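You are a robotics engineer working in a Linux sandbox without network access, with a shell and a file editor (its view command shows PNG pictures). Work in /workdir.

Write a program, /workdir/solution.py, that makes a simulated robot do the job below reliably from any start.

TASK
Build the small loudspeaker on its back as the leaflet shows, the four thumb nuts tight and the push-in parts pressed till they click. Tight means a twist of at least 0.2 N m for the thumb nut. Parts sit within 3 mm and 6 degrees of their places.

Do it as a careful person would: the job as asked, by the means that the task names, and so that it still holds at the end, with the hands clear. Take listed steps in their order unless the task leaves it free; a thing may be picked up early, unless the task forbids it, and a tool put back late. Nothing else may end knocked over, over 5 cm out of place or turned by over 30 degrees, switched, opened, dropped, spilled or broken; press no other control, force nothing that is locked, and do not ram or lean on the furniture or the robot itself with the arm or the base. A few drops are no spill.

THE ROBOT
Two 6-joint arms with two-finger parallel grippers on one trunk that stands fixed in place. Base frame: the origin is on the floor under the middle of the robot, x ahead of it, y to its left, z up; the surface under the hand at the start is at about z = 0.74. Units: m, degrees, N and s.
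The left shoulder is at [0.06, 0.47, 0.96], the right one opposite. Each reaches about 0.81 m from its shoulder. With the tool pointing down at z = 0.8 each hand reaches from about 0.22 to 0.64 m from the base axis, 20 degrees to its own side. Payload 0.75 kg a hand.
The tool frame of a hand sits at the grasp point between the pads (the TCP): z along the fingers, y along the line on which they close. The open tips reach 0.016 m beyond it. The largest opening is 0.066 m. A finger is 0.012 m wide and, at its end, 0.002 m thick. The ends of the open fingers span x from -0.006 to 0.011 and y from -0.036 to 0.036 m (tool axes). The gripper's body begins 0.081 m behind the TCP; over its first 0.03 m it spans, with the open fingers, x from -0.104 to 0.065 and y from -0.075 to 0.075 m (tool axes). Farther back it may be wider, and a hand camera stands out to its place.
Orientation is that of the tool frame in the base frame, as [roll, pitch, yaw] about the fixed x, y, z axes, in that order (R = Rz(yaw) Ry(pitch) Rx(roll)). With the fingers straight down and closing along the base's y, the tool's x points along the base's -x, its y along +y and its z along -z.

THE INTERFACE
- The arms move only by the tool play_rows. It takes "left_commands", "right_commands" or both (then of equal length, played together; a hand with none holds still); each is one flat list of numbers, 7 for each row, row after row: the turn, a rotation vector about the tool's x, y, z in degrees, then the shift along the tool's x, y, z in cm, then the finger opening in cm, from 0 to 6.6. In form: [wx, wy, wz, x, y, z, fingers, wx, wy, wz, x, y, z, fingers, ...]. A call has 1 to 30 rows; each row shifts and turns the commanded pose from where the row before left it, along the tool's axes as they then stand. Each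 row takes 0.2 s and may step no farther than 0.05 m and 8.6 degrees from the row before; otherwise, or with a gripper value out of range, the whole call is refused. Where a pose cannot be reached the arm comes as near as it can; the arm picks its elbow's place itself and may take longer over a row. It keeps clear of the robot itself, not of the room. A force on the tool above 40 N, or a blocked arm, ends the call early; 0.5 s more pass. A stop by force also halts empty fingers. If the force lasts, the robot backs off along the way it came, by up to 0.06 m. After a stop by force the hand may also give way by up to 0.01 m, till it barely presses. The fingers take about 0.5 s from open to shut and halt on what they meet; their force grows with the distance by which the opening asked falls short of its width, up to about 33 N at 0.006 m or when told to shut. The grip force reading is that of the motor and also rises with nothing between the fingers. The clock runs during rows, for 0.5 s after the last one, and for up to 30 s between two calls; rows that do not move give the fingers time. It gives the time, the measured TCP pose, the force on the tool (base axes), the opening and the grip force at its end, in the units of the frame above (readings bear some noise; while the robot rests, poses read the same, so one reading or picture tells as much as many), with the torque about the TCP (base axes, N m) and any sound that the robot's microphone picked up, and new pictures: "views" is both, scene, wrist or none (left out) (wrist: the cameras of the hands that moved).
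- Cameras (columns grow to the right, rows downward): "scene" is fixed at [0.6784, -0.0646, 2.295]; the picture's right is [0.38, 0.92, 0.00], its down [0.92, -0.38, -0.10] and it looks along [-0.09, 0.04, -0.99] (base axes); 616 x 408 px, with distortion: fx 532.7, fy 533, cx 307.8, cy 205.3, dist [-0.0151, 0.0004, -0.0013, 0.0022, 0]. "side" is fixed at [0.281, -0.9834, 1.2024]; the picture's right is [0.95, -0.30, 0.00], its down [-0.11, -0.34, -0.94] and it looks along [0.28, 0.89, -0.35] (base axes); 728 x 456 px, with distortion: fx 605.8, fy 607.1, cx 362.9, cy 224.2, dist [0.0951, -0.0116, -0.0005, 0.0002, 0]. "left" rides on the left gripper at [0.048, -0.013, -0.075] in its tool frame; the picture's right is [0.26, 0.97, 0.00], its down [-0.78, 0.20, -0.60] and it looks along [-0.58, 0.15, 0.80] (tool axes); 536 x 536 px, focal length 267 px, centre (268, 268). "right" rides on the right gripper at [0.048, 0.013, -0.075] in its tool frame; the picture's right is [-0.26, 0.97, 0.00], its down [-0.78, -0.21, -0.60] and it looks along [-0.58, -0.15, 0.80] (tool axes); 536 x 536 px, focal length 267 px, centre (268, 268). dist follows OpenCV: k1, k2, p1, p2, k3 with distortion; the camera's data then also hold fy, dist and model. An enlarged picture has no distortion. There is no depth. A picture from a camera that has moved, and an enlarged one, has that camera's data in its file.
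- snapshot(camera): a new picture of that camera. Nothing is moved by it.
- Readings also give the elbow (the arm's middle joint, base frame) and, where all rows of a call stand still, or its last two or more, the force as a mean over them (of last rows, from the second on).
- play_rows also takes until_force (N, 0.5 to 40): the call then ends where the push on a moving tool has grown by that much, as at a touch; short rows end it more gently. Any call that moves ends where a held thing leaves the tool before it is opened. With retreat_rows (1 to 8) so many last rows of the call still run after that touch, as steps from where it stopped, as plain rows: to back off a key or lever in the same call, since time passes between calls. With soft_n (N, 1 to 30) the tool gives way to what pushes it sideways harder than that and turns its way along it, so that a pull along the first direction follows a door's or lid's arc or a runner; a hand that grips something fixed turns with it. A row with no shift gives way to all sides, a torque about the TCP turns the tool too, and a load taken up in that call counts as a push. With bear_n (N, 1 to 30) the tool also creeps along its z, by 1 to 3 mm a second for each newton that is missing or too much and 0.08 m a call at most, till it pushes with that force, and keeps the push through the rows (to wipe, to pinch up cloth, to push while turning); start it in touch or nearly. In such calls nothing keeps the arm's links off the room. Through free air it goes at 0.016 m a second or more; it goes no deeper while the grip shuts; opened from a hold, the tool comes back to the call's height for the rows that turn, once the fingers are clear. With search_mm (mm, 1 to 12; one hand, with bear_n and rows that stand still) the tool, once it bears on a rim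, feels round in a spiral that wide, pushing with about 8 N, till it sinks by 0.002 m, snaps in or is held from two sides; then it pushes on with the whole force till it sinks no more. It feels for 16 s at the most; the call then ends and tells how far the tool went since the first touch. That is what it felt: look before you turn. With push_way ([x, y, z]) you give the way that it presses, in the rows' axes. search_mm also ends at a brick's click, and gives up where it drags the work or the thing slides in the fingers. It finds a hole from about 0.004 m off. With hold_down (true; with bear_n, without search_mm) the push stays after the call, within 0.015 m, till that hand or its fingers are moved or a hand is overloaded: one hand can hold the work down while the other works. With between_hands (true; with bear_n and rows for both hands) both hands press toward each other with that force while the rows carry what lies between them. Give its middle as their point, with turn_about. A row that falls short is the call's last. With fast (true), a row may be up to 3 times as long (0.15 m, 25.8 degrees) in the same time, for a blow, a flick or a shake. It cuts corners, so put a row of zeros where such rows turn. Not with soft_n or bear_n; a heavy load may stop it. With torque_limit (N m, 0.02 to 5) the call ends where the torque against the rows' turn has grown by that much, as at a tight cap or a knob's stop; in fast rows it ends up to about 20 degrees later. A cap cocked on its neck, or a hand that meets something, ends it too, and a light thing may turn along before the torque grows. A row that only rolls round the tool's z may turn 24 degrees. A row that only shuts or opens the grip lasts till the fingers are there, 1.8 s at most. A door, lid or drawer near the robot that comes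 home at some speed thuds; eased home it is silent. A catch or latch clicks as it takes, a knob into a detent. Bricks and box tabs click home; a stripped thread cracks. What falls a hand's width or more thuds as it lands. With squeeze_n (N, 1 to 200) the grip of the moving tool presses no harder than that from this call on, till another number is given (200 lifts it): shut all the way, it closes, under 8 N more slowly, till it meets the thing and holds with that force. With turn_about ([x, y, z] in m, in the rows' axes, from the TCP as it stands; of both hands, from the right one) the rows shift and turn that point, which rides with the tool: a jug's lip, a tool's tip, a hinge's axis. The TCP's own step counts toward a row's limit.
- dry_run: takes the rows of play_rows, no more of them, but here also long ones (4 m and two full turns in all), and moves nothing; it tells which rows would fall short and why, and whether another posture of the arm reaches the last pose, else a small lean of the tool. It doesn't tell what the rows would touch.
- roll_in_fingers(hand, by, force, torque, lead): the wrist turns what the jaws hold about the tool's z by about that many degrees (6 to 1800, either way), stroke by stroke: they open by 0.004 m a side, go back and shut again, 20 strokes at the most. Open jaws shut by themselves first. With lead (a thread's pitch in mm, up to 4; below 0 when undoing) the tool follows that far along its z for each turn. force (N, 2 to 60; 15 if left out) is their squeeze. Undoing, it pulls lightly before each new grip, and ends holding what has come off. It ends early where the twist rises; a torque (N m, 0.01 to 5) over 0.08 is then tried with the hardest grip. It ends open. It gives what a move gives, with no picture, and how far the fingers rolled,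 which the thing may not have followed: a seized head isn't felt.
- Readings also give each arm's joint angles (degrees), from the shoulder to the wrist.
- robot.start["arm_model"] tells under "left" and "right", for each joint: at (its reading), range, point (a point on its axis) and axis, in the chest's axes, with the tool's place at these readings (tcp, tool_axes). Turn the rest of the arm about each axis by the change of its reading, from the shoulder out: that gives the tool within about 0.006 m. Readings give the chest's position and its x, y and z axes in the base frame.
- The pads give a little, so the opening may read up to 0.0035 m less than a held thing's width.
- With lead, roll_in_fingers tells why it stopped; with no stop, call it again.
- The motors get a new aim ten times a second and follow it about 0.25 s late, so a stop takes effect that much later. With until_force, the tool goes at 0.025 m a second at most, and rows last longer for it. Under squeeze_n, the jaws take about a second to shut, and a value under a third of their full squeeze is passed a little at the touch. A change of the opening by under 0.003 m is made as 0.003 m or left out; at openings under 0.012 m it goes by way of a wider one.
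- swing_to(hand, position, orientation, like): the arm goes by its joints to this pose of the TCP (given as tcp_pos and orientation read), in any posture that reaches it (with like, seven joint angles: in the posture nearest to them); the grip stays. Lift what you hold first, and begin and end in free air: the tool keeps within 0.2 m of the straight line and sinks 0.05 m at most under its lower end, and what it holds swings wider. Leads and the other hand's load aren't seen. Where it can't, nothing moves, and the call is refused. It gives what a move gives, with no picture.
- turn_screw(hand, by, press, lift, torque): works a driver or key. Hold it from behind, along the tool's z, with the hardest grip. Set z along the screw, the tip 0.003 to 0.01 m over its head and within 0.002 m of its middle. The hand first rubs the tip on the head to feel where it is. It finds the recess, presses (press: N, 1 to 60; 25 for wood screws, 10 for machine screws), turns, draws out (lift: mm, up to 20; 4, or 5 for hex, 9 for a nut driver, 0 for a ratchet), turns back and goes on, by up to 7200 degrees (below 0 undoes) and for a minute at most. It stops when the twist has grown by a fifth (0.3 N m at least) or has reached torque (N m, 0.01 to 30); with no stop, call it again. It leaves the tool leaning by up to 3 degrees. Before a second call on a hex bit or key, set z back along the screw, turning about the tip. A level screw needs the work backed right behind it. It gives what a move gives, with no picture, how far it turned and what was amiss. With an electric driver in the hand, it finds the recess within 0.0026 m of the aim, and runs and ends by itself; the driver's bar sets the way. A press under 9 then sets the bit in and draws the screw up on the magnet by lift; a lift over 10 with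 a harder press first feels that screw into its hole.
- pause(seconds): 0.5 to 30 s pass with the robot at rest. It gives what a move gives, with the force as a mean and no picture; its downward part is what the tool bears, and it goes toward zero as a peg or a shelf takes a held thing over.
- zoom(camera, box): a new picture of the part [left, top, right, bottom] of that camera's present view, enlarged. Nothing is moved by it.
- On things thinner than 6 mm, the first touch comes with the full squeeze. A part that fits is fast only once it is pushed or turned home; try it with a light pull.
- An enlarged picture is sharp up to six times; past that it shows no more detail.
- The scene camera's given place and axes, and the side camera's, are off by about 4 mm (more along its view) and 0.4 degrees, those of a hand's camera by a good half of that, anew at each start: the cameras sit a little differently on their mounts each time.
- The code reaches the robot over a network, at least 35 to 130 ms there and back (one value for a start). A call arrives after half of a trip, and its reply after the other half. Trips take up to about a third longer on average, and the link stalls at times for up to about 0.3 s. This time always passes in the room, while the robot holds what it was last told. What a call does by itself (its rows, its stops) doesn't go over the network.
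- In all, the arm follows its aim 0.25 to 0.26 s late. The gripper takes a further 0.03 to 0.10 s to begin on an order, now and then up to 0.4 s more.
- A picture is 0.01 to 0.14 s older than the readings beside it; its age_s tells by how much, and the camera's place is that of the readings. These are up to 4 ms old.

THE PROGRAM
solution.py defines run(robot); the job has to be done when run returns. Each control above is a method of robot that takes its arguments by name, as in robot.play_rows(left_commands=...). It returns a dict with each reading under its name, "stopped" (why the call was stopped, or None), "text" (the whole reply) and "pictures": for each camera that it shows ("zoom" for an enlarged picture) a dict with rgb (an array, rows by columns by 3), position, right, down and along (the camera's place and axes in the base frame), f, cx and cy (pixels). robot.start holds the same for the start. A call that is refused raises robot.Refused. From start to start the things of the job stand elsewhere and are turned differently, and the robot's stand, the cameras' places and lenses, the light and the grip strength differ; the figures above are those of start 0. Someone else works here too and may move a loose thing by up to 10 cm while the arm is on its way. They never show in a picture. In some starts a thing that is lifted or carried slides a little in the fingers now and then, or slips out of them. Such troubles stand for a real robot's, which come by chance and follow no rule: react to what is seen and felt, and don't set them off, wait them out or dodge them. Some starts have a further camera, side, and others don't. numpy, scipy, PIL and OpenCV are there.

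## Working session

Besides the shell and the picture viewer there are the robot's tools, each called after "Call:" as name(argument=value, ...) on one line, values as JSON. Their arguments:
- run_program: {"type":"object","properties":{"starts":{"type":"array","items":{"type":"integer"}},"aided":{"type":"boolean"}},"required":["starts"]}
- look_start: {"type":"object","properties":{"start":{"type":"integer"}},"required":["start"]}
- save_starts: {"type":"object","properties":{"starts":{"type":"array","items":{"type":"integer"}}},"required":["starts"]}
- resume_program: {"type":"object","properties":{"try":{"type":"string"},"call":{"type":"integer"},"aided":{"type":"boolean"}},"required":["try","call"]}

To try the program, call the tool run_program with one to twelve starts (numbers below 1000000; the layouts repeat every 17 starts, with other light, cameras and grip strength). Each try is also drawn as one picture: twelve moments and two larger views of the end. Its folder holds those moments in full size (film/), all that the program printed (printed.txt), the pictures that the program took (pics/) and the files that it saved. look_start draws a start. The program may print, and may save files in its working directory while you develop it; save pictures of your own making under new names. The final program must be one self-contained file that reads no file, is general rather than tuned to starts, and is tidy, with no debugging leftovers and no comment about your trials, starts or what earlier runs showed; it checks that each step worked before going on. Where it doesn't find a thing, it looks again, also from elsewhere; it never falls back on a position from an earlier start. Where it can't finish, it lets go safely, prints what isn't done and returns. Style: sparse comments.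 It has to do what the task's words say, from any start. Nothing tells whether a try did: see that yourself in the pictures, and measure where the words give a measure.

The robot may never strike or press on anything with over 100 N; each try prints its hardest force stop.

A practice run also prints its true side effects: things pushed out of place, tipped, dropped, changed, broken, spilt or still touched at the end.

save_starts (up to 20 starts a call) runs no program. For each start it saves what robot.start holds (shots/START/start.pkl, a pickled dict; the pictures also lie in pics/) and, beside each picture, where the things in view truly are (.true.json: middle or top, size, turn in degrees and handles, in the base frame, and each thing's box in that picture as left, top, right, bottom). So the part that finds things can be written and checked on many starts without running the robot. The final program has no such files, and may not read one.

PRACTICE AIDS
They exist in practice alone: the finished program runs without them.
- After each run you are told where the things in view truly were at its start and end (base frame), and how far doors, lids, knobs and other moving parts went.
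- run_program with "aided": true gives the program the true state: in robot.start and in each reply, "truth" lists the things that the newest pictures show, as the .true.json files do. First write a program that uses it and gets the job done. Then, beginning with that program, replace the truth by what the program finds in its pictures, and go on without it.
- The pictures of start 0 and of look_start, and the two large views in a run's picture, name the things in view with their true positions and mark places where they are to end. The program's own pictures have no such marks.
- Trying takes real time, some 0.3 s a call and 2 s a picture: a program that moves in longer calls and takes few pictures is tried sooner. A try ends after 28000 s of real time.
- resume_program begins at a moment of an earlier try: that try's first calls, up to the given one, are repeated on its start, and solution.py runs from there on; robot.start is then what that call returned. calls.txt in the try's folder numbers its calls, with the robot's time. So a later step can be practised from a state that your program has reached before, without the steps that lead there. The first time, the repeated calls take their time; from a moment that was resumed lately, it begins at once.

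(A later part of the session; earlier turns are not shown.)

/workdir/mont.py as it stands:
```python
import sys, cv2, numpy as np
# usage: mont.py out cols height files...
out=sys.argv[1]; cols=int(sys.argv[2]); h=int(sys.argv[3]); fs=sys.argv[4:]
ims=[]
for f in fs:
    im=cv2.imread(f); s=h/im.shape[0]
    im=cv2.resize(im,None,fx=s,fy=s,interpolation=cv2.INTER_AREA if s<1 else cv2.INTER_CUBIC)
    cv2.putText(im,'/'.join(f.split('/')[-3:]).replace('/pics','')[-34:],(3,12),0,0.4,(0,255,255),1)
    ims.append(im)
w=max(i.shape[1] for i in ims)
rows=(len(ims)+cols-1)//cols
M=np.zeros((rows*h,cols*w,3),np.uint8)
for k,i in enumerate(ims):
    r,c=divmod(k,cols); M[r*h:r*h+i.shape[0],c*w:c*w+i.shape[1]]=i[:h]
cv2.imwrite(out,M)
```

Call:
run_program(starts=[23,24,25,26,27,28,29,30,31,32,33,34], aided=true)

```text
start 23: the program ran to its end; ended at 5 s after 12 calls; force stops 0; side effects: none; picture: runs/020_start23/film.png
truly, at the start (base frame, m): speaker cabinet middle [0.5, -0.014, 0.785], turned -2.0 degrees; damping block middle [0.397, 0.242, 0.752], turned 48.0 degrees; damping block middle [0.345, 0.473, 0.752], turned 117.0 degrees; speaker baffle middle [0.706, -0.427, 0.762], turned -43.0 degrees; crossover board middle [0.287, 0.114, 0.752], turned 8.0 degrees; thumb nut middle [0.492, -0.178, 0.747], turned 50.0 degrees; thumb nut middle [0.312, -0.208, 0.747], turned -142.0 degrees; thumb nut middle [0.645, -0.157, 0.747], turned -9.0 degrees; thumb nut middle [0.637, -0.357, 0.747], turned 93.0 degrees; woofer middle [0.518, 0.187, 0.775], turned -79.0 degrees; tweeter middle [0.621, 0.497, 0.756], turned -84.0 degrees; bass vent middle [0.611, 0.326, 0.755], turned 65.0 degrees; bass vent middle [0.544, 0.434, 0.755],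 turned -125.0 degrees; level knob middle [0.559, -0.178, 0.749], turned 74.0 degrees
truly, at the end (base frame, m): speaker cabinet middle [0.5, -0.014, 0.785], turned -2.0 degrees; damping block middle [0.397, 0.242, 0.752], turned 48.0 degrees; damping block middle [0.345, 0.473, 0.752], turned 117.0 degrees; speaker baffle middle [0.706, -0.427, 0.762], turned -43.0 degrees; crossover board middle [0.287, 0.114, 0.752], turned 8.0 degrees; thumb nut middle [0.492, -0.178, 0.747], turned 50.0 degrees; thumb nut middle [0.312, -0.208, 0.747], turned -142.0 degrees; thumb nut middle [0.645, -0.157, 0.747], turned -9.0 degrees; thumb nut middle [0.637, -0.357, 0.747], turned 93.0 degrees; woofer middle [0.518, 0.187, 0.775], turned -79.0 degrees; tweeter middle [0.621, 0.497, 0.756], turned -84.0 degrees; bass vent middle [0.611, 0.326, 0.755], turned 65.0 degrees; bass vent middle [0.544, 0.434, 0.755], turned -125.0 degrees; level knob middle [0.559, -0.178, 0.749], turned 74.0 degrees
[ WARN:0@21.684] global loadsave.cpp:1063 imwrite_ Unsupported depth image for selected encoder is fallbacked to CV_8U.

start 24: the program ran to its end; ended at 5 s after 12 calls; force stops 0; side effects: none; picture: runs/020_start24/film.png
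truly, at the start (base frame, m): speaker cabinet middle [0.55, 0.016, 0.785], turned 169.0 degrees; damping block middle [0.596, 0.488, 0.752], turned 62.0 degrees; damping block middle [0.383, 0.215, 0.752], turned -12.0 degrees; speaker baffle middle [0.518, -0.472, 0.766], turned -17.0 degrees; crossover board middle [0.642, 0.186, 0.752], turned -132.0 degrees; thumb nut middle [0.517, -0.2, 0.747], turned -91.0 degrees; thumb nut middle [0.322, -0.081, 0.747], turned -80.0 degrees; thumb nut middle [0.428, -0.156, 0.747], turned 35.0 degrees; thumb nut middle [0.526, -0.475, 0.747], turned 103.0 degrees; woofer middle [0.412, 0.402, 0.775], turned -21.0 degrees; tweeter middle [0.569, 0.298, 0.756], turned 84.0 degrees; bass vent middle [0.665, 0.355, 0.755], turned 165.0 degrees; bass vent middle [0.347, 0.146, 0.755], turned -174.0 degrees; level knob middle [0.648, -0.137, 0.749], turned -5.0 degrees; baffle rest middle [0.636, -0.353, 0.747], turned -77.0 degrees
truly, at the end (base frame, m): speaker cabinet middle [0.55, 0.016, 0.785], turned 169.0 degrees; damping block middle [0.596, 0.488, 0.752], turned 62.0 degrees; damping block middle [0.383, 0.215, 0.752], turned -12.0 degrees; speaker baffle middle [0.518, -0.472, 0.766], turned -17.0 degrees; crossover board middle [0.642, 0.186, 0.752], turned -132.0 degrees; thumb nut middle [0.517, -0.2, 0.747], turned -91.0 degrees; thumb nut middle [0.322, -0.081, 0.747], turned -80.0 degrees; thumb nut middle [0.428, -0.156, 0.747], turned 35.0 degrees; thumb nut middle [0.526, -0.475, 0.747], turned 103.0 degrees; woofer middle [0.412, 0.402, 0.775], turned -21.0 degrees; tweeter middle [0.569, 0.298, 0.756], turned 84.0 degrees; bass vent middle [0.665, 0.355, 0.755], turned 165.0 degrees; bass vent middle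 [0.347, 0.146, 0.755], turned -174.0 degrees; level knob middle [0.648, -0.137, 0.749], turned -5.0 degrees
[ WARN:0@23.416] global loadsave.cpp:1063 imwrite_ Unsupported depth image for selected encoder is fallbacked to CV_8U.

start 25: the program ran to its end; ended at 4 s after 7 calls; force stops 0; side effects: none; picture: runs/020_start25/film.png
truly, at the start (base frame, m): speaker cabinet middle [0.562, 0.142, 0.785], turned 2.0 degrees; damping block middle [0.33, 0.181, 0.752], turned -14.0 degrees; damping block middle [0.622, 0.626, 0.752], turned -65.0 degrees; speaker baffle middle [0.587, -0.273, 0.765], turned 163.0 degrees; crossover board middle [0.623, 0.46, 0.752], turned 143.0 degrees; thumb nut middle [0.372, -0.16, 0.747], turned 96.0 degrees; thumb nut middle [0.463, -0.088, 0.747], turned 171.0 degrees; thumb nut middle [0.414, -0.033, 0.747], turned -180.0 degrees; woofer middle [0.372, 0.373, 0.775], turned 86.0 degrees; tweeter middle [0.488, 0.513, 0.756], turned -29.0 degrees; bass vent middle [0.656, 0.374, 0.755], turned 11.0 degrees; bass vent middle [0.521, 0.33, 0.755], turned 80.0 degrees; level knob middle [0.58, -0.031, 0.749], turned -36.0 degrees; baffle rest middle [0.694, -0.176, 0.747], turned -106.0 degrees
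truly, at the end (base frame, m): speaker cabinet middle [0.562, 0.142, 0.785], turned 2.0 degrees; damping block middle [0.33, 0.181, 0.752], turned -14.0 degrees; damping block middle [0.622, 0.626, 0.752], turned -65.0 degrees; speaker baffle middle [0.587, -0.273, 0.765], turned 163.0 degrees; crossover board middle [0.623, 0.46, 0.752], turned 143.0 degrees; thumb nut middle [0.372, -0.16, 0.747], turned 96.0 degrees; thumb nut middle [0.463, -0.088, 0.747], turned 171.0 degrees; thumb nut middle [0.414, -0.033, 0.747], turned -180.0 degrees; woofer middle [0.372, 0.373, 0.775], turned 86.0 degrees; tweeter middle [0.488, 0.513, 0.756], turned -29.0 degrees; bass vent middle [0.656, 0.374, 0.755], turned 11.0 degrees; bass vent middle [0.521, 0.33, 0.755], turned 80.0 degrees; level knob middle [0.58, -0.031, 0.749], turned -36.0 degrees
[ WARN:0@14.063] global loadsave.cpp:1063 imwrite_ Unsupported depth image for selected encoder is fallbacked to CV_8U.

start 26: the program ran to its end; ended at 6 s after 9 calls; force stops 0; side effects: none; picture: runs/020_start26/film.png
truly, at the start (base frame, m): speaker cabinet middle [0.399, -0.079, 0.785], turned 85.0 degrees; damping block middle [0.394, 0.107, 0.752], turned -69.0 degrees; damping block middle [0.519, 0.455, 0.752], turned 46.0 degrees; speaker baffle middle [0.694, -0.46, 0.765], turned 69.0 degrees; crossover board middle [0.572, 0.258, 0.752], turned -22.0 degrees; thumb nut middle [0.555, -0.074, 0.747], turned 54.0 degrees; thumb nut middle [0.513, -0.283, 0.747], turned 57.0 degrees; thumb nut middle [0.357, -0.319, 0.747], turned 135.0 degrees; thumb nut middle [0.382, -0.488, 0.747], turned 175.0 degrees; woofer middle [0.606, 0.043, 0.775], turned -156.0 degrees; tweeter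 middle [0.64, 0.46, 0.756], turned 1.0 degrees; bass vent middle [0.734, 0.394, 0.755], turned 175.0 degrees; bass vent middle [0.313, 0.211, 0.755], turned 2.0 degrees; level knob middle [0.614, -0.103, 0.749], turned 90.0 degrees; baffle rest middle [0.683, -0.38, 0.747], turned -94.0 degrees
truly, at the end (base frame, m): speaker cabinet middle [0.399, -0.079, 0.785], turned 85.0 degrees; damping block middle [0.394, 0.107, 0.752], turned -69.0 degrees; damping block middle [0.519, 0.455, 0.752], turned 46.0 degrees; speaker baffle middle [0.694, -0.46, 0.765], turned 69.0 degrees; crossover board middle [0.572, 0.258, 0.752], turned -22.0 degrees; thumb nut middle [0.555, -0.074, 0.747], turned 54.0 degrees; thumb nut middle [0.513, -0.283, 0.747], turned 57.0 degrees; thumb nut middle [0.357, -0.319, 0.747], turned 135.0 degrees; thumb nut middle [0.382, -0.488, 0.747], turned 175.0 degrees; woofer middle [0.606, 0.043, 0.775], turned -156.0 degrees; tweeter middle [0.64, 0.46, 0.756], turned 1.0 degrees; bass vent middle [0.734, 0.394, 0.755], turned 175.0 degrees; bass vent middle [0.313, 0.211, 0.755], turned 2.0 degrees; level knob middle [0.614, -0.103, 0.749], turned 90.0 degrees
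[ WARN:0@20.482] global loadsave.cpp:1063 imwrite_ Unsupported depth image for selected encoder is fallbacked to CV_8U.

start 27: the program ran to its end; ended at 5 s after 11 calls; force stops 0; side effects: none; picture: runs/020_start27/film.png
truly, at the start (base frame, m): speaker cabinet middle [0.518, 0.027, 0.785], turned 95.0 degrees; damping block middle [0.716, 0.369, 0.752], turned -81.0 degrees; damping block middle [0.618, 0.476, 0.752], turned -47.0 degrees; speaker baffle middle [0.579, -0.381, 0.764], turned 121.0 degrees; crossover board middle [0.459, 0.317, 0.752], turned -128.0 degrees; thumb nut middle [0.382, 0.07, 0.747], turned -38.0 degrees; thumb nut middle [0.484, -0.171, 0.747], turned -74.0 degrees; thumb nut middle [0.379, -0.297, 0.747], turned 16.0 degrees; woofer middle [0.337, 0.266, 0.775], turned -81.0 degrees; tweeter middle [0.774, 0.449, 0.756], turned 91.0 degrees; bass vent middle [0.59, 0.287, 0.755], turned -112.0 degrees; bass vent middle [0.482, 0.414, 0.755], turned -2.0 degrees; level knob middle [0.318, -0.01, 0.749], turned 163.0 degrees
truly, at the end (base frame, m): speaker cabinet middle [0.518, 0.027, 0.785], turned 95.0 degrees; damping block middle [0.716, 0.369, 0.752], turned -81.0 degrees; damping block middle [0.618, 0.476, 0.752], turned -47.0 degrees; speaker baffle middle [0.579, -0.381, 0.764], turned 121.0 degrees; crossover board middle [0.459, 0.317, 0.752], turned -128.0 degrees; thumb nut middle [0.382, 0.07, 0.747], turned -38.0 degrees; thumb nut middle [0.484, -0.171, 0.747], turned -74.0 degrees; thumb nut middle [0.379, -0.297, 0.747], turned 16.0 degrees; woofer middle [0.337, 0.266, 0.775], turned -81.0 degrees; tweeter middle [0.774, 0.449, 0.756], turned 91.0 degrees; bass vent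 middle [0.59, 0.287, 0.755], turned -112.0 degrees; bass vent middle [0.482, 0.414, 0.755], turned -2.0 degrees; level knob middle [0.318, -0.01, 0.749], turned 163.0 degrees
[ WARN:0@22.033] global loadsave.cpp:1063 imwrite_ Unsupported depth image for selected encoder is fallbacked to CV_8U.

start 28: the program ran to its end; ended at 5 s after 11 calls; force stops 0; side effects: none; picture: runs/020_start28/film.png
truly, at the start (base frame, m): speaker cabinet middle [0.431, 0.052, 0.785], turned -51.0 degrees; damping block middle [0.467, 0.467, 0.752], turned 46.0 degrees; damping block middle [0.718, 0.386, 0.752], turned 71.0 degrees; speaker baffle middle [0.729, -0.354, 0.763], turned 111.0 degrees; crossover board middle [0.648, 0.135, 0.752], turned 93.0 degrees; thumb nut middle [0.514, -0.296, 0.747], turned 173.0 degrees; thumb nut middle [0.423, -0.217, 0.747], turned 143.0 degrees; thumb nut middle [0.448, -0.152, 0.747], turned -60.0 degrees; thumb nut middle [0.637, -0.094, 0.747], turned 120.0 degrees; woofer middle [0.538, 0.314, 0.775], turned -108.0 degrees; tweeter middle [0.691, 0.463, 0.756], turned -170.0 degrees; bass vent middle [0.319, 0.299, 0.755], turned -55.0 degrees; bass vent middle [0.38, 0.39, 0.755], turned -140.0 degrees; level knob middle [0.527, -0.179, 0.749], turned -157.0 degrees; baffle rest middle [0.646, -0.271, 0.747], turned -86.0 degrees
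truly, at the end (base frame, m): speaker cabinet middle [0.431, 0.052, 0.785], turned -51.0 degrees; damping block middle [0.467, 0.467, 0.752], turned 46.0 degrees; damping block middle [0.718, 0.386, 0.752], turned 71.0 degrees; speaker baffle middle [0.729, -0.354, 0.763], turned 111.0 degrees; crossover board middle [0.648, 0.135, 0.752], turned 93.0 degrees; thumb nut middle [0.514, -0.296, 0.747], turned 173.0 degrees; thumb nut middle [0.423, -0.217, 0.747], turned 143.0 degrees; thumb nut middle [0.448, -0.152, 0.747], turned -60.0 degrees; thumb nut middle [0.637, -0.094, 0.747], turned 120.0 degrees; woofer middle [0.538, 0.314, 0.775], turned -108.0 degrees; tweeter middle [0.691, 0.463, 0.756], turned -170.0 degrees; bass vent middle [0.319, 0.299, 0.755], turned -55.0 degrees; bass vent middle [0.38, 0.39, 0.755], turned -140.0 degrees; level knob middle [0.527, -0.179, 0.749], turned -157.0 degrees
[ WARN:0@16.247] global loadsave.cpp:1063 imwrite_ Unsupported depth image for selected encoder is fallbacked to CV_8U.

start 29: the program ran to its end; ended at 5 s after 11 calls; force stops 0; side effects: none; picture: runs/020_start29/film.png
truly, at the start (base frame, m): speaker cabinet middle [0.433, -0.01, 0.785], turned -132.0 degrees; damping block middle [0.58, 0.466, 0.752], turned 89.0 degrees; damping block middle [0.305, 0.299, 0.752], turned 117.0 degrees; speaker baffle middle [0.597, -0.458, 0.765], turned 32.0 degrees; crossover board middle [0.611, 0.347, 0.752], turned -170.0 degrees; thumb nut middle [0.321, -0.197, 0.747], turned 97.0 degrees; thumb nut middle [0.568, -0.211, 0.747], turned 59.0 degrees; thumb nut middle [0.647, -0.16, 0.747], turned 79.0 degrees; thumb nut middle [0.526, -0.465, 0.747], turned 157.0 degrees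; woofer middle [0.606, 0.219, 0.775], turned 90.0 degrees; tweeter middle [0.468, 0.315, 0.756], turned -9.0 degrees; bass vent middle [0.642, 0.049, 0.755], turned -58.0 degrees; bass vent middle [0.415, 0.398, 0.755], turned -129.0 degrees; level knob middle [0.643, -0.061, 0.749], turned -147.0 degrees
truly, at the end (base frame, m): speaker cabinet middle [0.433, -0.01, 0.785], turned -132.0 degrees; damping block middle [0.58, 0.466, 0.752], turned 89.0 degrees; damping block middle [0.305, 0.299, 0.752], turned 117.0 degrees; speaker baffle middle [0.597, -0.458, 0.765], turned 32.0 degrees; crossover board middle [0.611, 0.347, 0.752], turned -170.0 degrees; thumb nut middle [0.321, -0.197, 0.747], turned 97.0 degrees; thumb nut middle [0.568, -0.211, 0.747], turned 59.0 degrees; thumb nut middle [0.647, -0.16, 0.747], turned 79.0 degrees; thumb nut middle [0.526, -0.465, 0.747], turned 157.0 degrees; woofer middle [0.606, 0.219, 0.775], turned 90.0 degrees; tweeter middle [0.468, 0.315, 0.756], turned -9.0 degrees; bass vent middle [0.642, 0.049, 0.755], turned -58.0 degrees; bass vent middle [0.415, 0.398, 0.755], turned -129.0 degrees; level knob middle [0.643, -0.061, 0.749], turned -147.0 degrees
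[ WARN:0@17.876] global loadsave.cpp:1063 imwrite_ Unsupported depth image for selected encoder is fallbacked to CV_8U.

start 30: the program ran to its end; ended at 4 s after 7 calls; force stops 0; side effects: none; picture: runs/020_start30/film.png
truly, at the start (base frame, m): speaker cabinet middle [0.383, 0.065, 0.785], turned -94.0 degrees; damping block middle [0.606, 0.478, 0.752], turned -175.0 degrees; damping block middle [0.465, 0.284, 0.752], turned 119.0 degrees; speaker baffle middle [0.673, -0.365, 0.766], turned -105.0 degrees; crossover board middle [0.62, -0.028, 0.752], turned 146.0 degrees; thumb nut middle [0.471, -0.258, 0.747], turned 87.0 degrees; thumb nut middle [0.524, -0.057, 0.747], turned 16.0 degrees; thumb nut middle [0.545, -0.116, 0.747], turned -26.0 degrees; thumb nut middle [0.329, -0.284, 0.747], turned -35.0 degrees; woofer middle [0.639, 0.238, 0.775], turned -74.0 degrees; tweeter middle [0.285, 0.477, 0.756], turned -145.0 degrees; bass vent middle [0.527, 0.374, 0.755], turned -132.0 degrees; bass vent middle [0.442, 0.436, 0.755], turned 77.0 degrees; level knob middle [0.529, 0.115, 0.749], turned 157.0 degrees; baffle rest middle [0.713, -0.263, 0.747], turned -89.0 degrees
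truly, at the end (base frame, m): speaker cabinet middle [0.383, 0.065, 0.785], turned -94.0 degrees; damping block middle [0.606, 0.478, 0.752], turned -175.0 degrees; damping block middle [0.465, 0.284, 0.752], turned 119.0 degrees; speaker baffle middle [0.673, -0.365, 0.766], turned -105.0 degrees; crossover board middle [0.62, -0.028, 0.752], turned 146.0 degrees; thumb nut middle [0.471, -0.258, 0.747], turned 87.0 degrees; thumb nut middle [0.524, -0.057, 0.747], turned 16.0 degrees; thumb nut middle [0.545, -0.116, 0.747], turned -26.0 degrees; thumb nut middle [0.329, -0.284, 0.747], turned -35.0 degrees; woofer middle [0.639, 0.238, 0.775], turned -74.0 degrees; tweeter middle [0.285, 0.477, 0.756], turned -145.0 degrees; bass vent middle [0.527, 0.374, 0.755], turned -132.0 degrees; bass vent middle [0.442, 0.436, 0.755], turned 77.0 degrees; level knob middle [0.529, 0.115, 0.749], turned 157.0 degrees
[ WARN:0@13.799] global loadsave.cpp:1063 imwrite_ Unsupported depth image for selected encoder is fallbacked to CV_8U.

start 31: the program ran to its end; ended at 6 s after 11 calls; force stops 0; side effects: none; picture: runs/020_start31/film.png
truly, at the start (base frame, m): speaker cabinet middle [0.518, -0.071, 0.785], turned -88.0 degrees; damping block middle [0.515, 0.299, 0.752], turned 79.0 degrees; damping block middle [0.615, 0.293, 0.752], turned -178.0 degrees; speaker baffle middle [0.548, -0.36, 0.76], turned 11.0 degrees; crossover board middle [0.481, 0.194, 0.752], turned -19.0 degrees; thumb nut middle [0.54, -0.26, 0.747], turned 77.0 degrees; thumb nut middle [0.328, -0.091, 0.747], turned -169.0 degrees; thumb nut middle [0.669, -0.143, 0.747], turned -130.0 degrees; thumb nut middle [0.335, -0.297, 0.747], turned 163.0 degrees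; woofer middle [0.345, 0.274, 0.775], turned -83.0 degrees; tweeter middle [0.612, 0.174, 0.756], turned 100.0 degrees; bass vent middle [0.719, 0.346, 0.755], turned -120.0 degrees; bass vent middle [0.37, 0.386, 0.755], turned -73.0 degrees; level knob middle [0.407, -0.074, 0.749], turned -137.0 degrees
truly, at the end (base frame, m): speaker cabinet middle [0.518, -0.071, 0.785], turned -88.0 degrees; damping block middle [0.515, 0.299, 0.752], turned 79.0 degrees; damping block middle [0.615, 0.293, 0.752], turned -178.0 degrees; speaker baffle middle [0.548, -0.36, 0.76], turned 11.0 degrees; crossover board middle [0.481, 0.194, 0.752], turned -19.0 degrees; thumb nut middle [0.54, -0.26, 0.747], turned 77.0 degrees; thumb nut middle [0.328, -0.091, 0.747], turned -169.0 degrees; thumb nut middle [0.669, -0.143, 0.747], turned -130.0 degrees; thumb nut middle [0.335, -0.297, 0.747], turned 163.0 degrees; woofer middle [0.345, 0.274, 0.775], turned -83.0 degrees; tweeter middle [0.612, 0.174, 0.756], turned 100.0 degrees; bass vent middle [0.719, 0.346, 0.755], turned -120.0 degrees; bass vent middle [0.37, 0.386, 0.755], turned -73.0 degrees; level knob middle [0.407, -0.074, 0.749], turned -137.0 degrees
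[ WARN:0@15.589] global loadsave.cpp:1063 imwrite_ Unsupported depth image for selected encoder is fallbacked to CV_8U.

start 32: the program ran to its end; ended at 6 s after 11 calls; force stops 0; side effects: none; picture: runs/020_start32/film.png
truly, at the start (base frame, m): speaker cabinet middle [0.524, -0.092, 0.785], turned -11.0 degrees; damping block middle [0.346, 0.25, 0.752], turned 64.0 degrees; damping block middle [0.647, 0.228, 0.752], turned -88.0 degrees; speaker baffle middle [0.762, -0.404, 0.761], turned 28.0 degrees; crossover board middle [0.484, 0.333, 0.752], turned -71.0 degrees; thumb nut middle [0.513, -0.368, 0.747], turned 12.0 degrees; thumb nut middle [0.449, -0.35, 0.747], turned -96.0 degrees; thumb nut middle [0.4, -0.276, 0.747], turned 86.0 degrees; thumb nut middle [0.488, -0.418, 0.747], turned 52.0 degrees; woofer middle [0.357, 0.124, 0.775], turned -174.0 degrees; tweeter middle [0.543, 0.077, 0.756], turned 97.0 degrees; bass vent middle [0.608, 0.461, 0.755], turned -113.0 degrees; bass vent middle [0.729, 0.44, 0.755], turned 106.0 degrees; level knob middle [0.562, -0.362, 0.749], turned 7.0 degrees
truly, at the end (base frame, m): speaker cabinet middle [0.524, -0.092, 0.785], turned -11.0 degrees; damping block middle [0.346, 0.25, 0.752], turned 64.0 degrees; damping block middle [0.647, 0.228, 0.752], turned -88.0 degrees; speaker baffle middle [0.762, -0.404, 0.761], turned 28.0 degrees; crossover board middle [0.484, 0.333, 0.752], turned -71.0 degrees; thumb nut middle [0.513, -0.368, 0.747], turned 12.0 degrees; thumb nut middle [0.449, -0.35, 0.747], turned -96.0 degrees; thumb nut middle [0.4, -0.276, 0.747], turned 86.0 degrees; thumb nut middle [0.488, -0.418, 0.747], turned 52.0 degrees; woofer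 middle [0.357, 0.124, 0.775], turned -174.0 degrees; tweeter middle [0.543, 0.077, 0.756], turned 97.0 degrees; bass vent middle [0.608, 0.461, 0.755], turned -113.0 degrees; bass vent middle [0.729, 0.44, 0.755], turned 106.0 degrees; level knob middle [0.562, -0.362, 0.749], turned 7.0 degrees
[ WARN:0@20.280] global loadsave.cpp:1063 imwrite_ Unsupported depth image for selected encoder is fallbacked to CV_8U.

start 33: the program ran to its end; ended at 5 s after 9 calls; force stops 0; side effects: none; picture: runs/020_start33/film.png
truly, at the start (base frame, m): speaker cabinet middle [0.561, 0.004, 0.785], turned -1.0 degrees; damping block middle [0.724, 0.32, 0.752], turned -11.0 degrees; damping block middle [0.634, 0.256, 0.752], turned -93.0 degrees; speaker baffle middle [0.636, -0.426, 0.764], turned -141.0 degrees; crossover board middle [0.645, 0.157, 0.752], turned 168.0 degrees; thumb nut middle [0.391, -0.121, 0.747], turned -30.0 degrees; thumb nut middle [0.38, 0.073, 0.747], turned -75.0 degrees; thumb nut middle [0.423, -0.415, 0.747], turned 98.0 degrees; thumb nut middle [0.385, -0.208, 0.747], turned -170.0 degrees; woofer middle [0.477, 0.177, 0.775], turned -17.0 degrees; tweeter middle [0.354, 0.178, 0.756], turned -2.0 degrees; bass vent middle [0.524, 0.391, 0.755], turned -2.0 degrees; bass vent middle [0.379, 0.406, 0.755], turned -28.0 degrees; level knob middle [0.442, -0.36, 0.749], turned -79.0 degrees
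truly, at the end (base frame, m): speaker cabinet middle [0.561, 0.004, 0.785], turned -1.0 degrees; damping block middle [0.724, 0.32, 0.752], turned -11.0 degrees; damping block middle [0.634, 0.256, 0.752], turned -93.0 degrees; speaker baffle middle [0.636, -0.426, 0.764], turned -141.0 degrees; crossover board middle [0.645, 0.157, 0.752], turned 168.0 degrees; thumb nut middle [0.391, -0.121, 0.747], turned -30.0 degrees; thumb nut middle [0.38, 0.073, 0.747], turned -75.0 degrees; thumb nut middle [0.423, -0.415, 0.747], turned 98.0 degrees; thumb nut middle [0.385, -0.208, 0.747], turned -170.0 degrees; woofer middle [0.477, 0.177, 0.775], turned -17.0 degrees; tweeter middle [0.354, 0.178, 0.756], turned -2.0 degrees; bass vent middle [0.524, 0.391, 0.755], turned -2.0 degrees; bass vent middle [0.379, 0.406, 0.755], turned -28.0 degrees; level knob middle [0.442, -0.36, 0.749], turned -79.0 degrees
[ WARN:0@18.958] global loadsave.cpp:1063 imwrite_ Unsupported depth image for selected encoder is fallbacked to CV_8U.

start 34: the program ran to its end; ended at 5 s after 11 calls; force stops 0; side effects: none; picture: runs/020_start34/film.png
truly, at the start (base frame, m): speaker cabinet middle [0.601, -0.062, 0.785], turned 175.0 degrees; damping block middle [0.555, 0.399, 0.752], turned 102.0 degrees; damping block middle [0.694, 0.346, 0.752], turned -21.0 degrees; speaker baffle middle [0.671, -0.322, 0.756], turned -149.0 degrees; crossover board middle [0.714, 0.238, 0.752], turned 103.0 degrees; thumb nut middle [0.48, -0.25, 0.747], turned -178.0 degrees; thumb nut middle [0.404, -0.08, 0.747], turned 170.0 degrees; thumb nut middle [0.475, -0.394, 0.747], turned -180.0 degrees; thumb nut middle [0.372, -0.026, 0.747], turned -150.0 degrees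; woofer middle [0.488, 0.252, 0.775], turned -1.0 degrees; tweeter middle [0.514, 0.142, 0.756], turned 87.0 degrees; bass vent middle [0.603, 0.153, 0.755], turned -173.0 degrees; bass vent middle [0.38, 0.346, 0.755], turned -105.0 degrees; level knob middle [0.41, -0.268, 0.749], turned 12.0 degrees
truly, at the end (base frame, m): speaker cabinet middle [0.601, -0.062, 0.785], turned 175.0 degrees; damping block middle [0.555, 0.399, 0.752], turned 102.0 degrees; damping block middle [0.694, 0.346, 0.752], turned -21.0 degrees; speaker baffle middle [0.671, -0.322, 0.756], turned -149.0 degrees; crossover board middle [0.714, 0.238, 0.752], turned 103.0 degrees; thumb nut middle [0.48, -0.25, 0.747], turned -178.0 degrees; thumb nut middle [0.404, -0.08, 0.747], turned 170.0 degrees; thumb nut middle [0.475, -0.394, 0.747], turned -180.0 degrees; thumb nut middle [0.372, -0.026, 0.747], turned -150.0 degrees; woofer middle [0.488, 0.252, 0.775], turned -1.0 degrees; tweeter middle [0.514, 0.142, 0.756], turned 87.0 degrees; bass vent middle [0.603, 0.153, 0.755], turned -173.0 degrees; bass vent middle [0.38, 0.346, 0.755], turned -105.0 degrees; level knob middle [0.41, -0.268, 0.749], turned 12.0 degrees
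[ WARN:0@21.685] global loadsave.cpp:1063 imwrite_ Unsupported depth image for selected encoder is fallbacked to CV_8U.
```

```bash
cd /workdir; python3 mont.py /tmp/m.png 4 245 $(ls runs/019*/mosaic.png runs/020*/mosaic.png | head -16)
```

```text
(no output)
```

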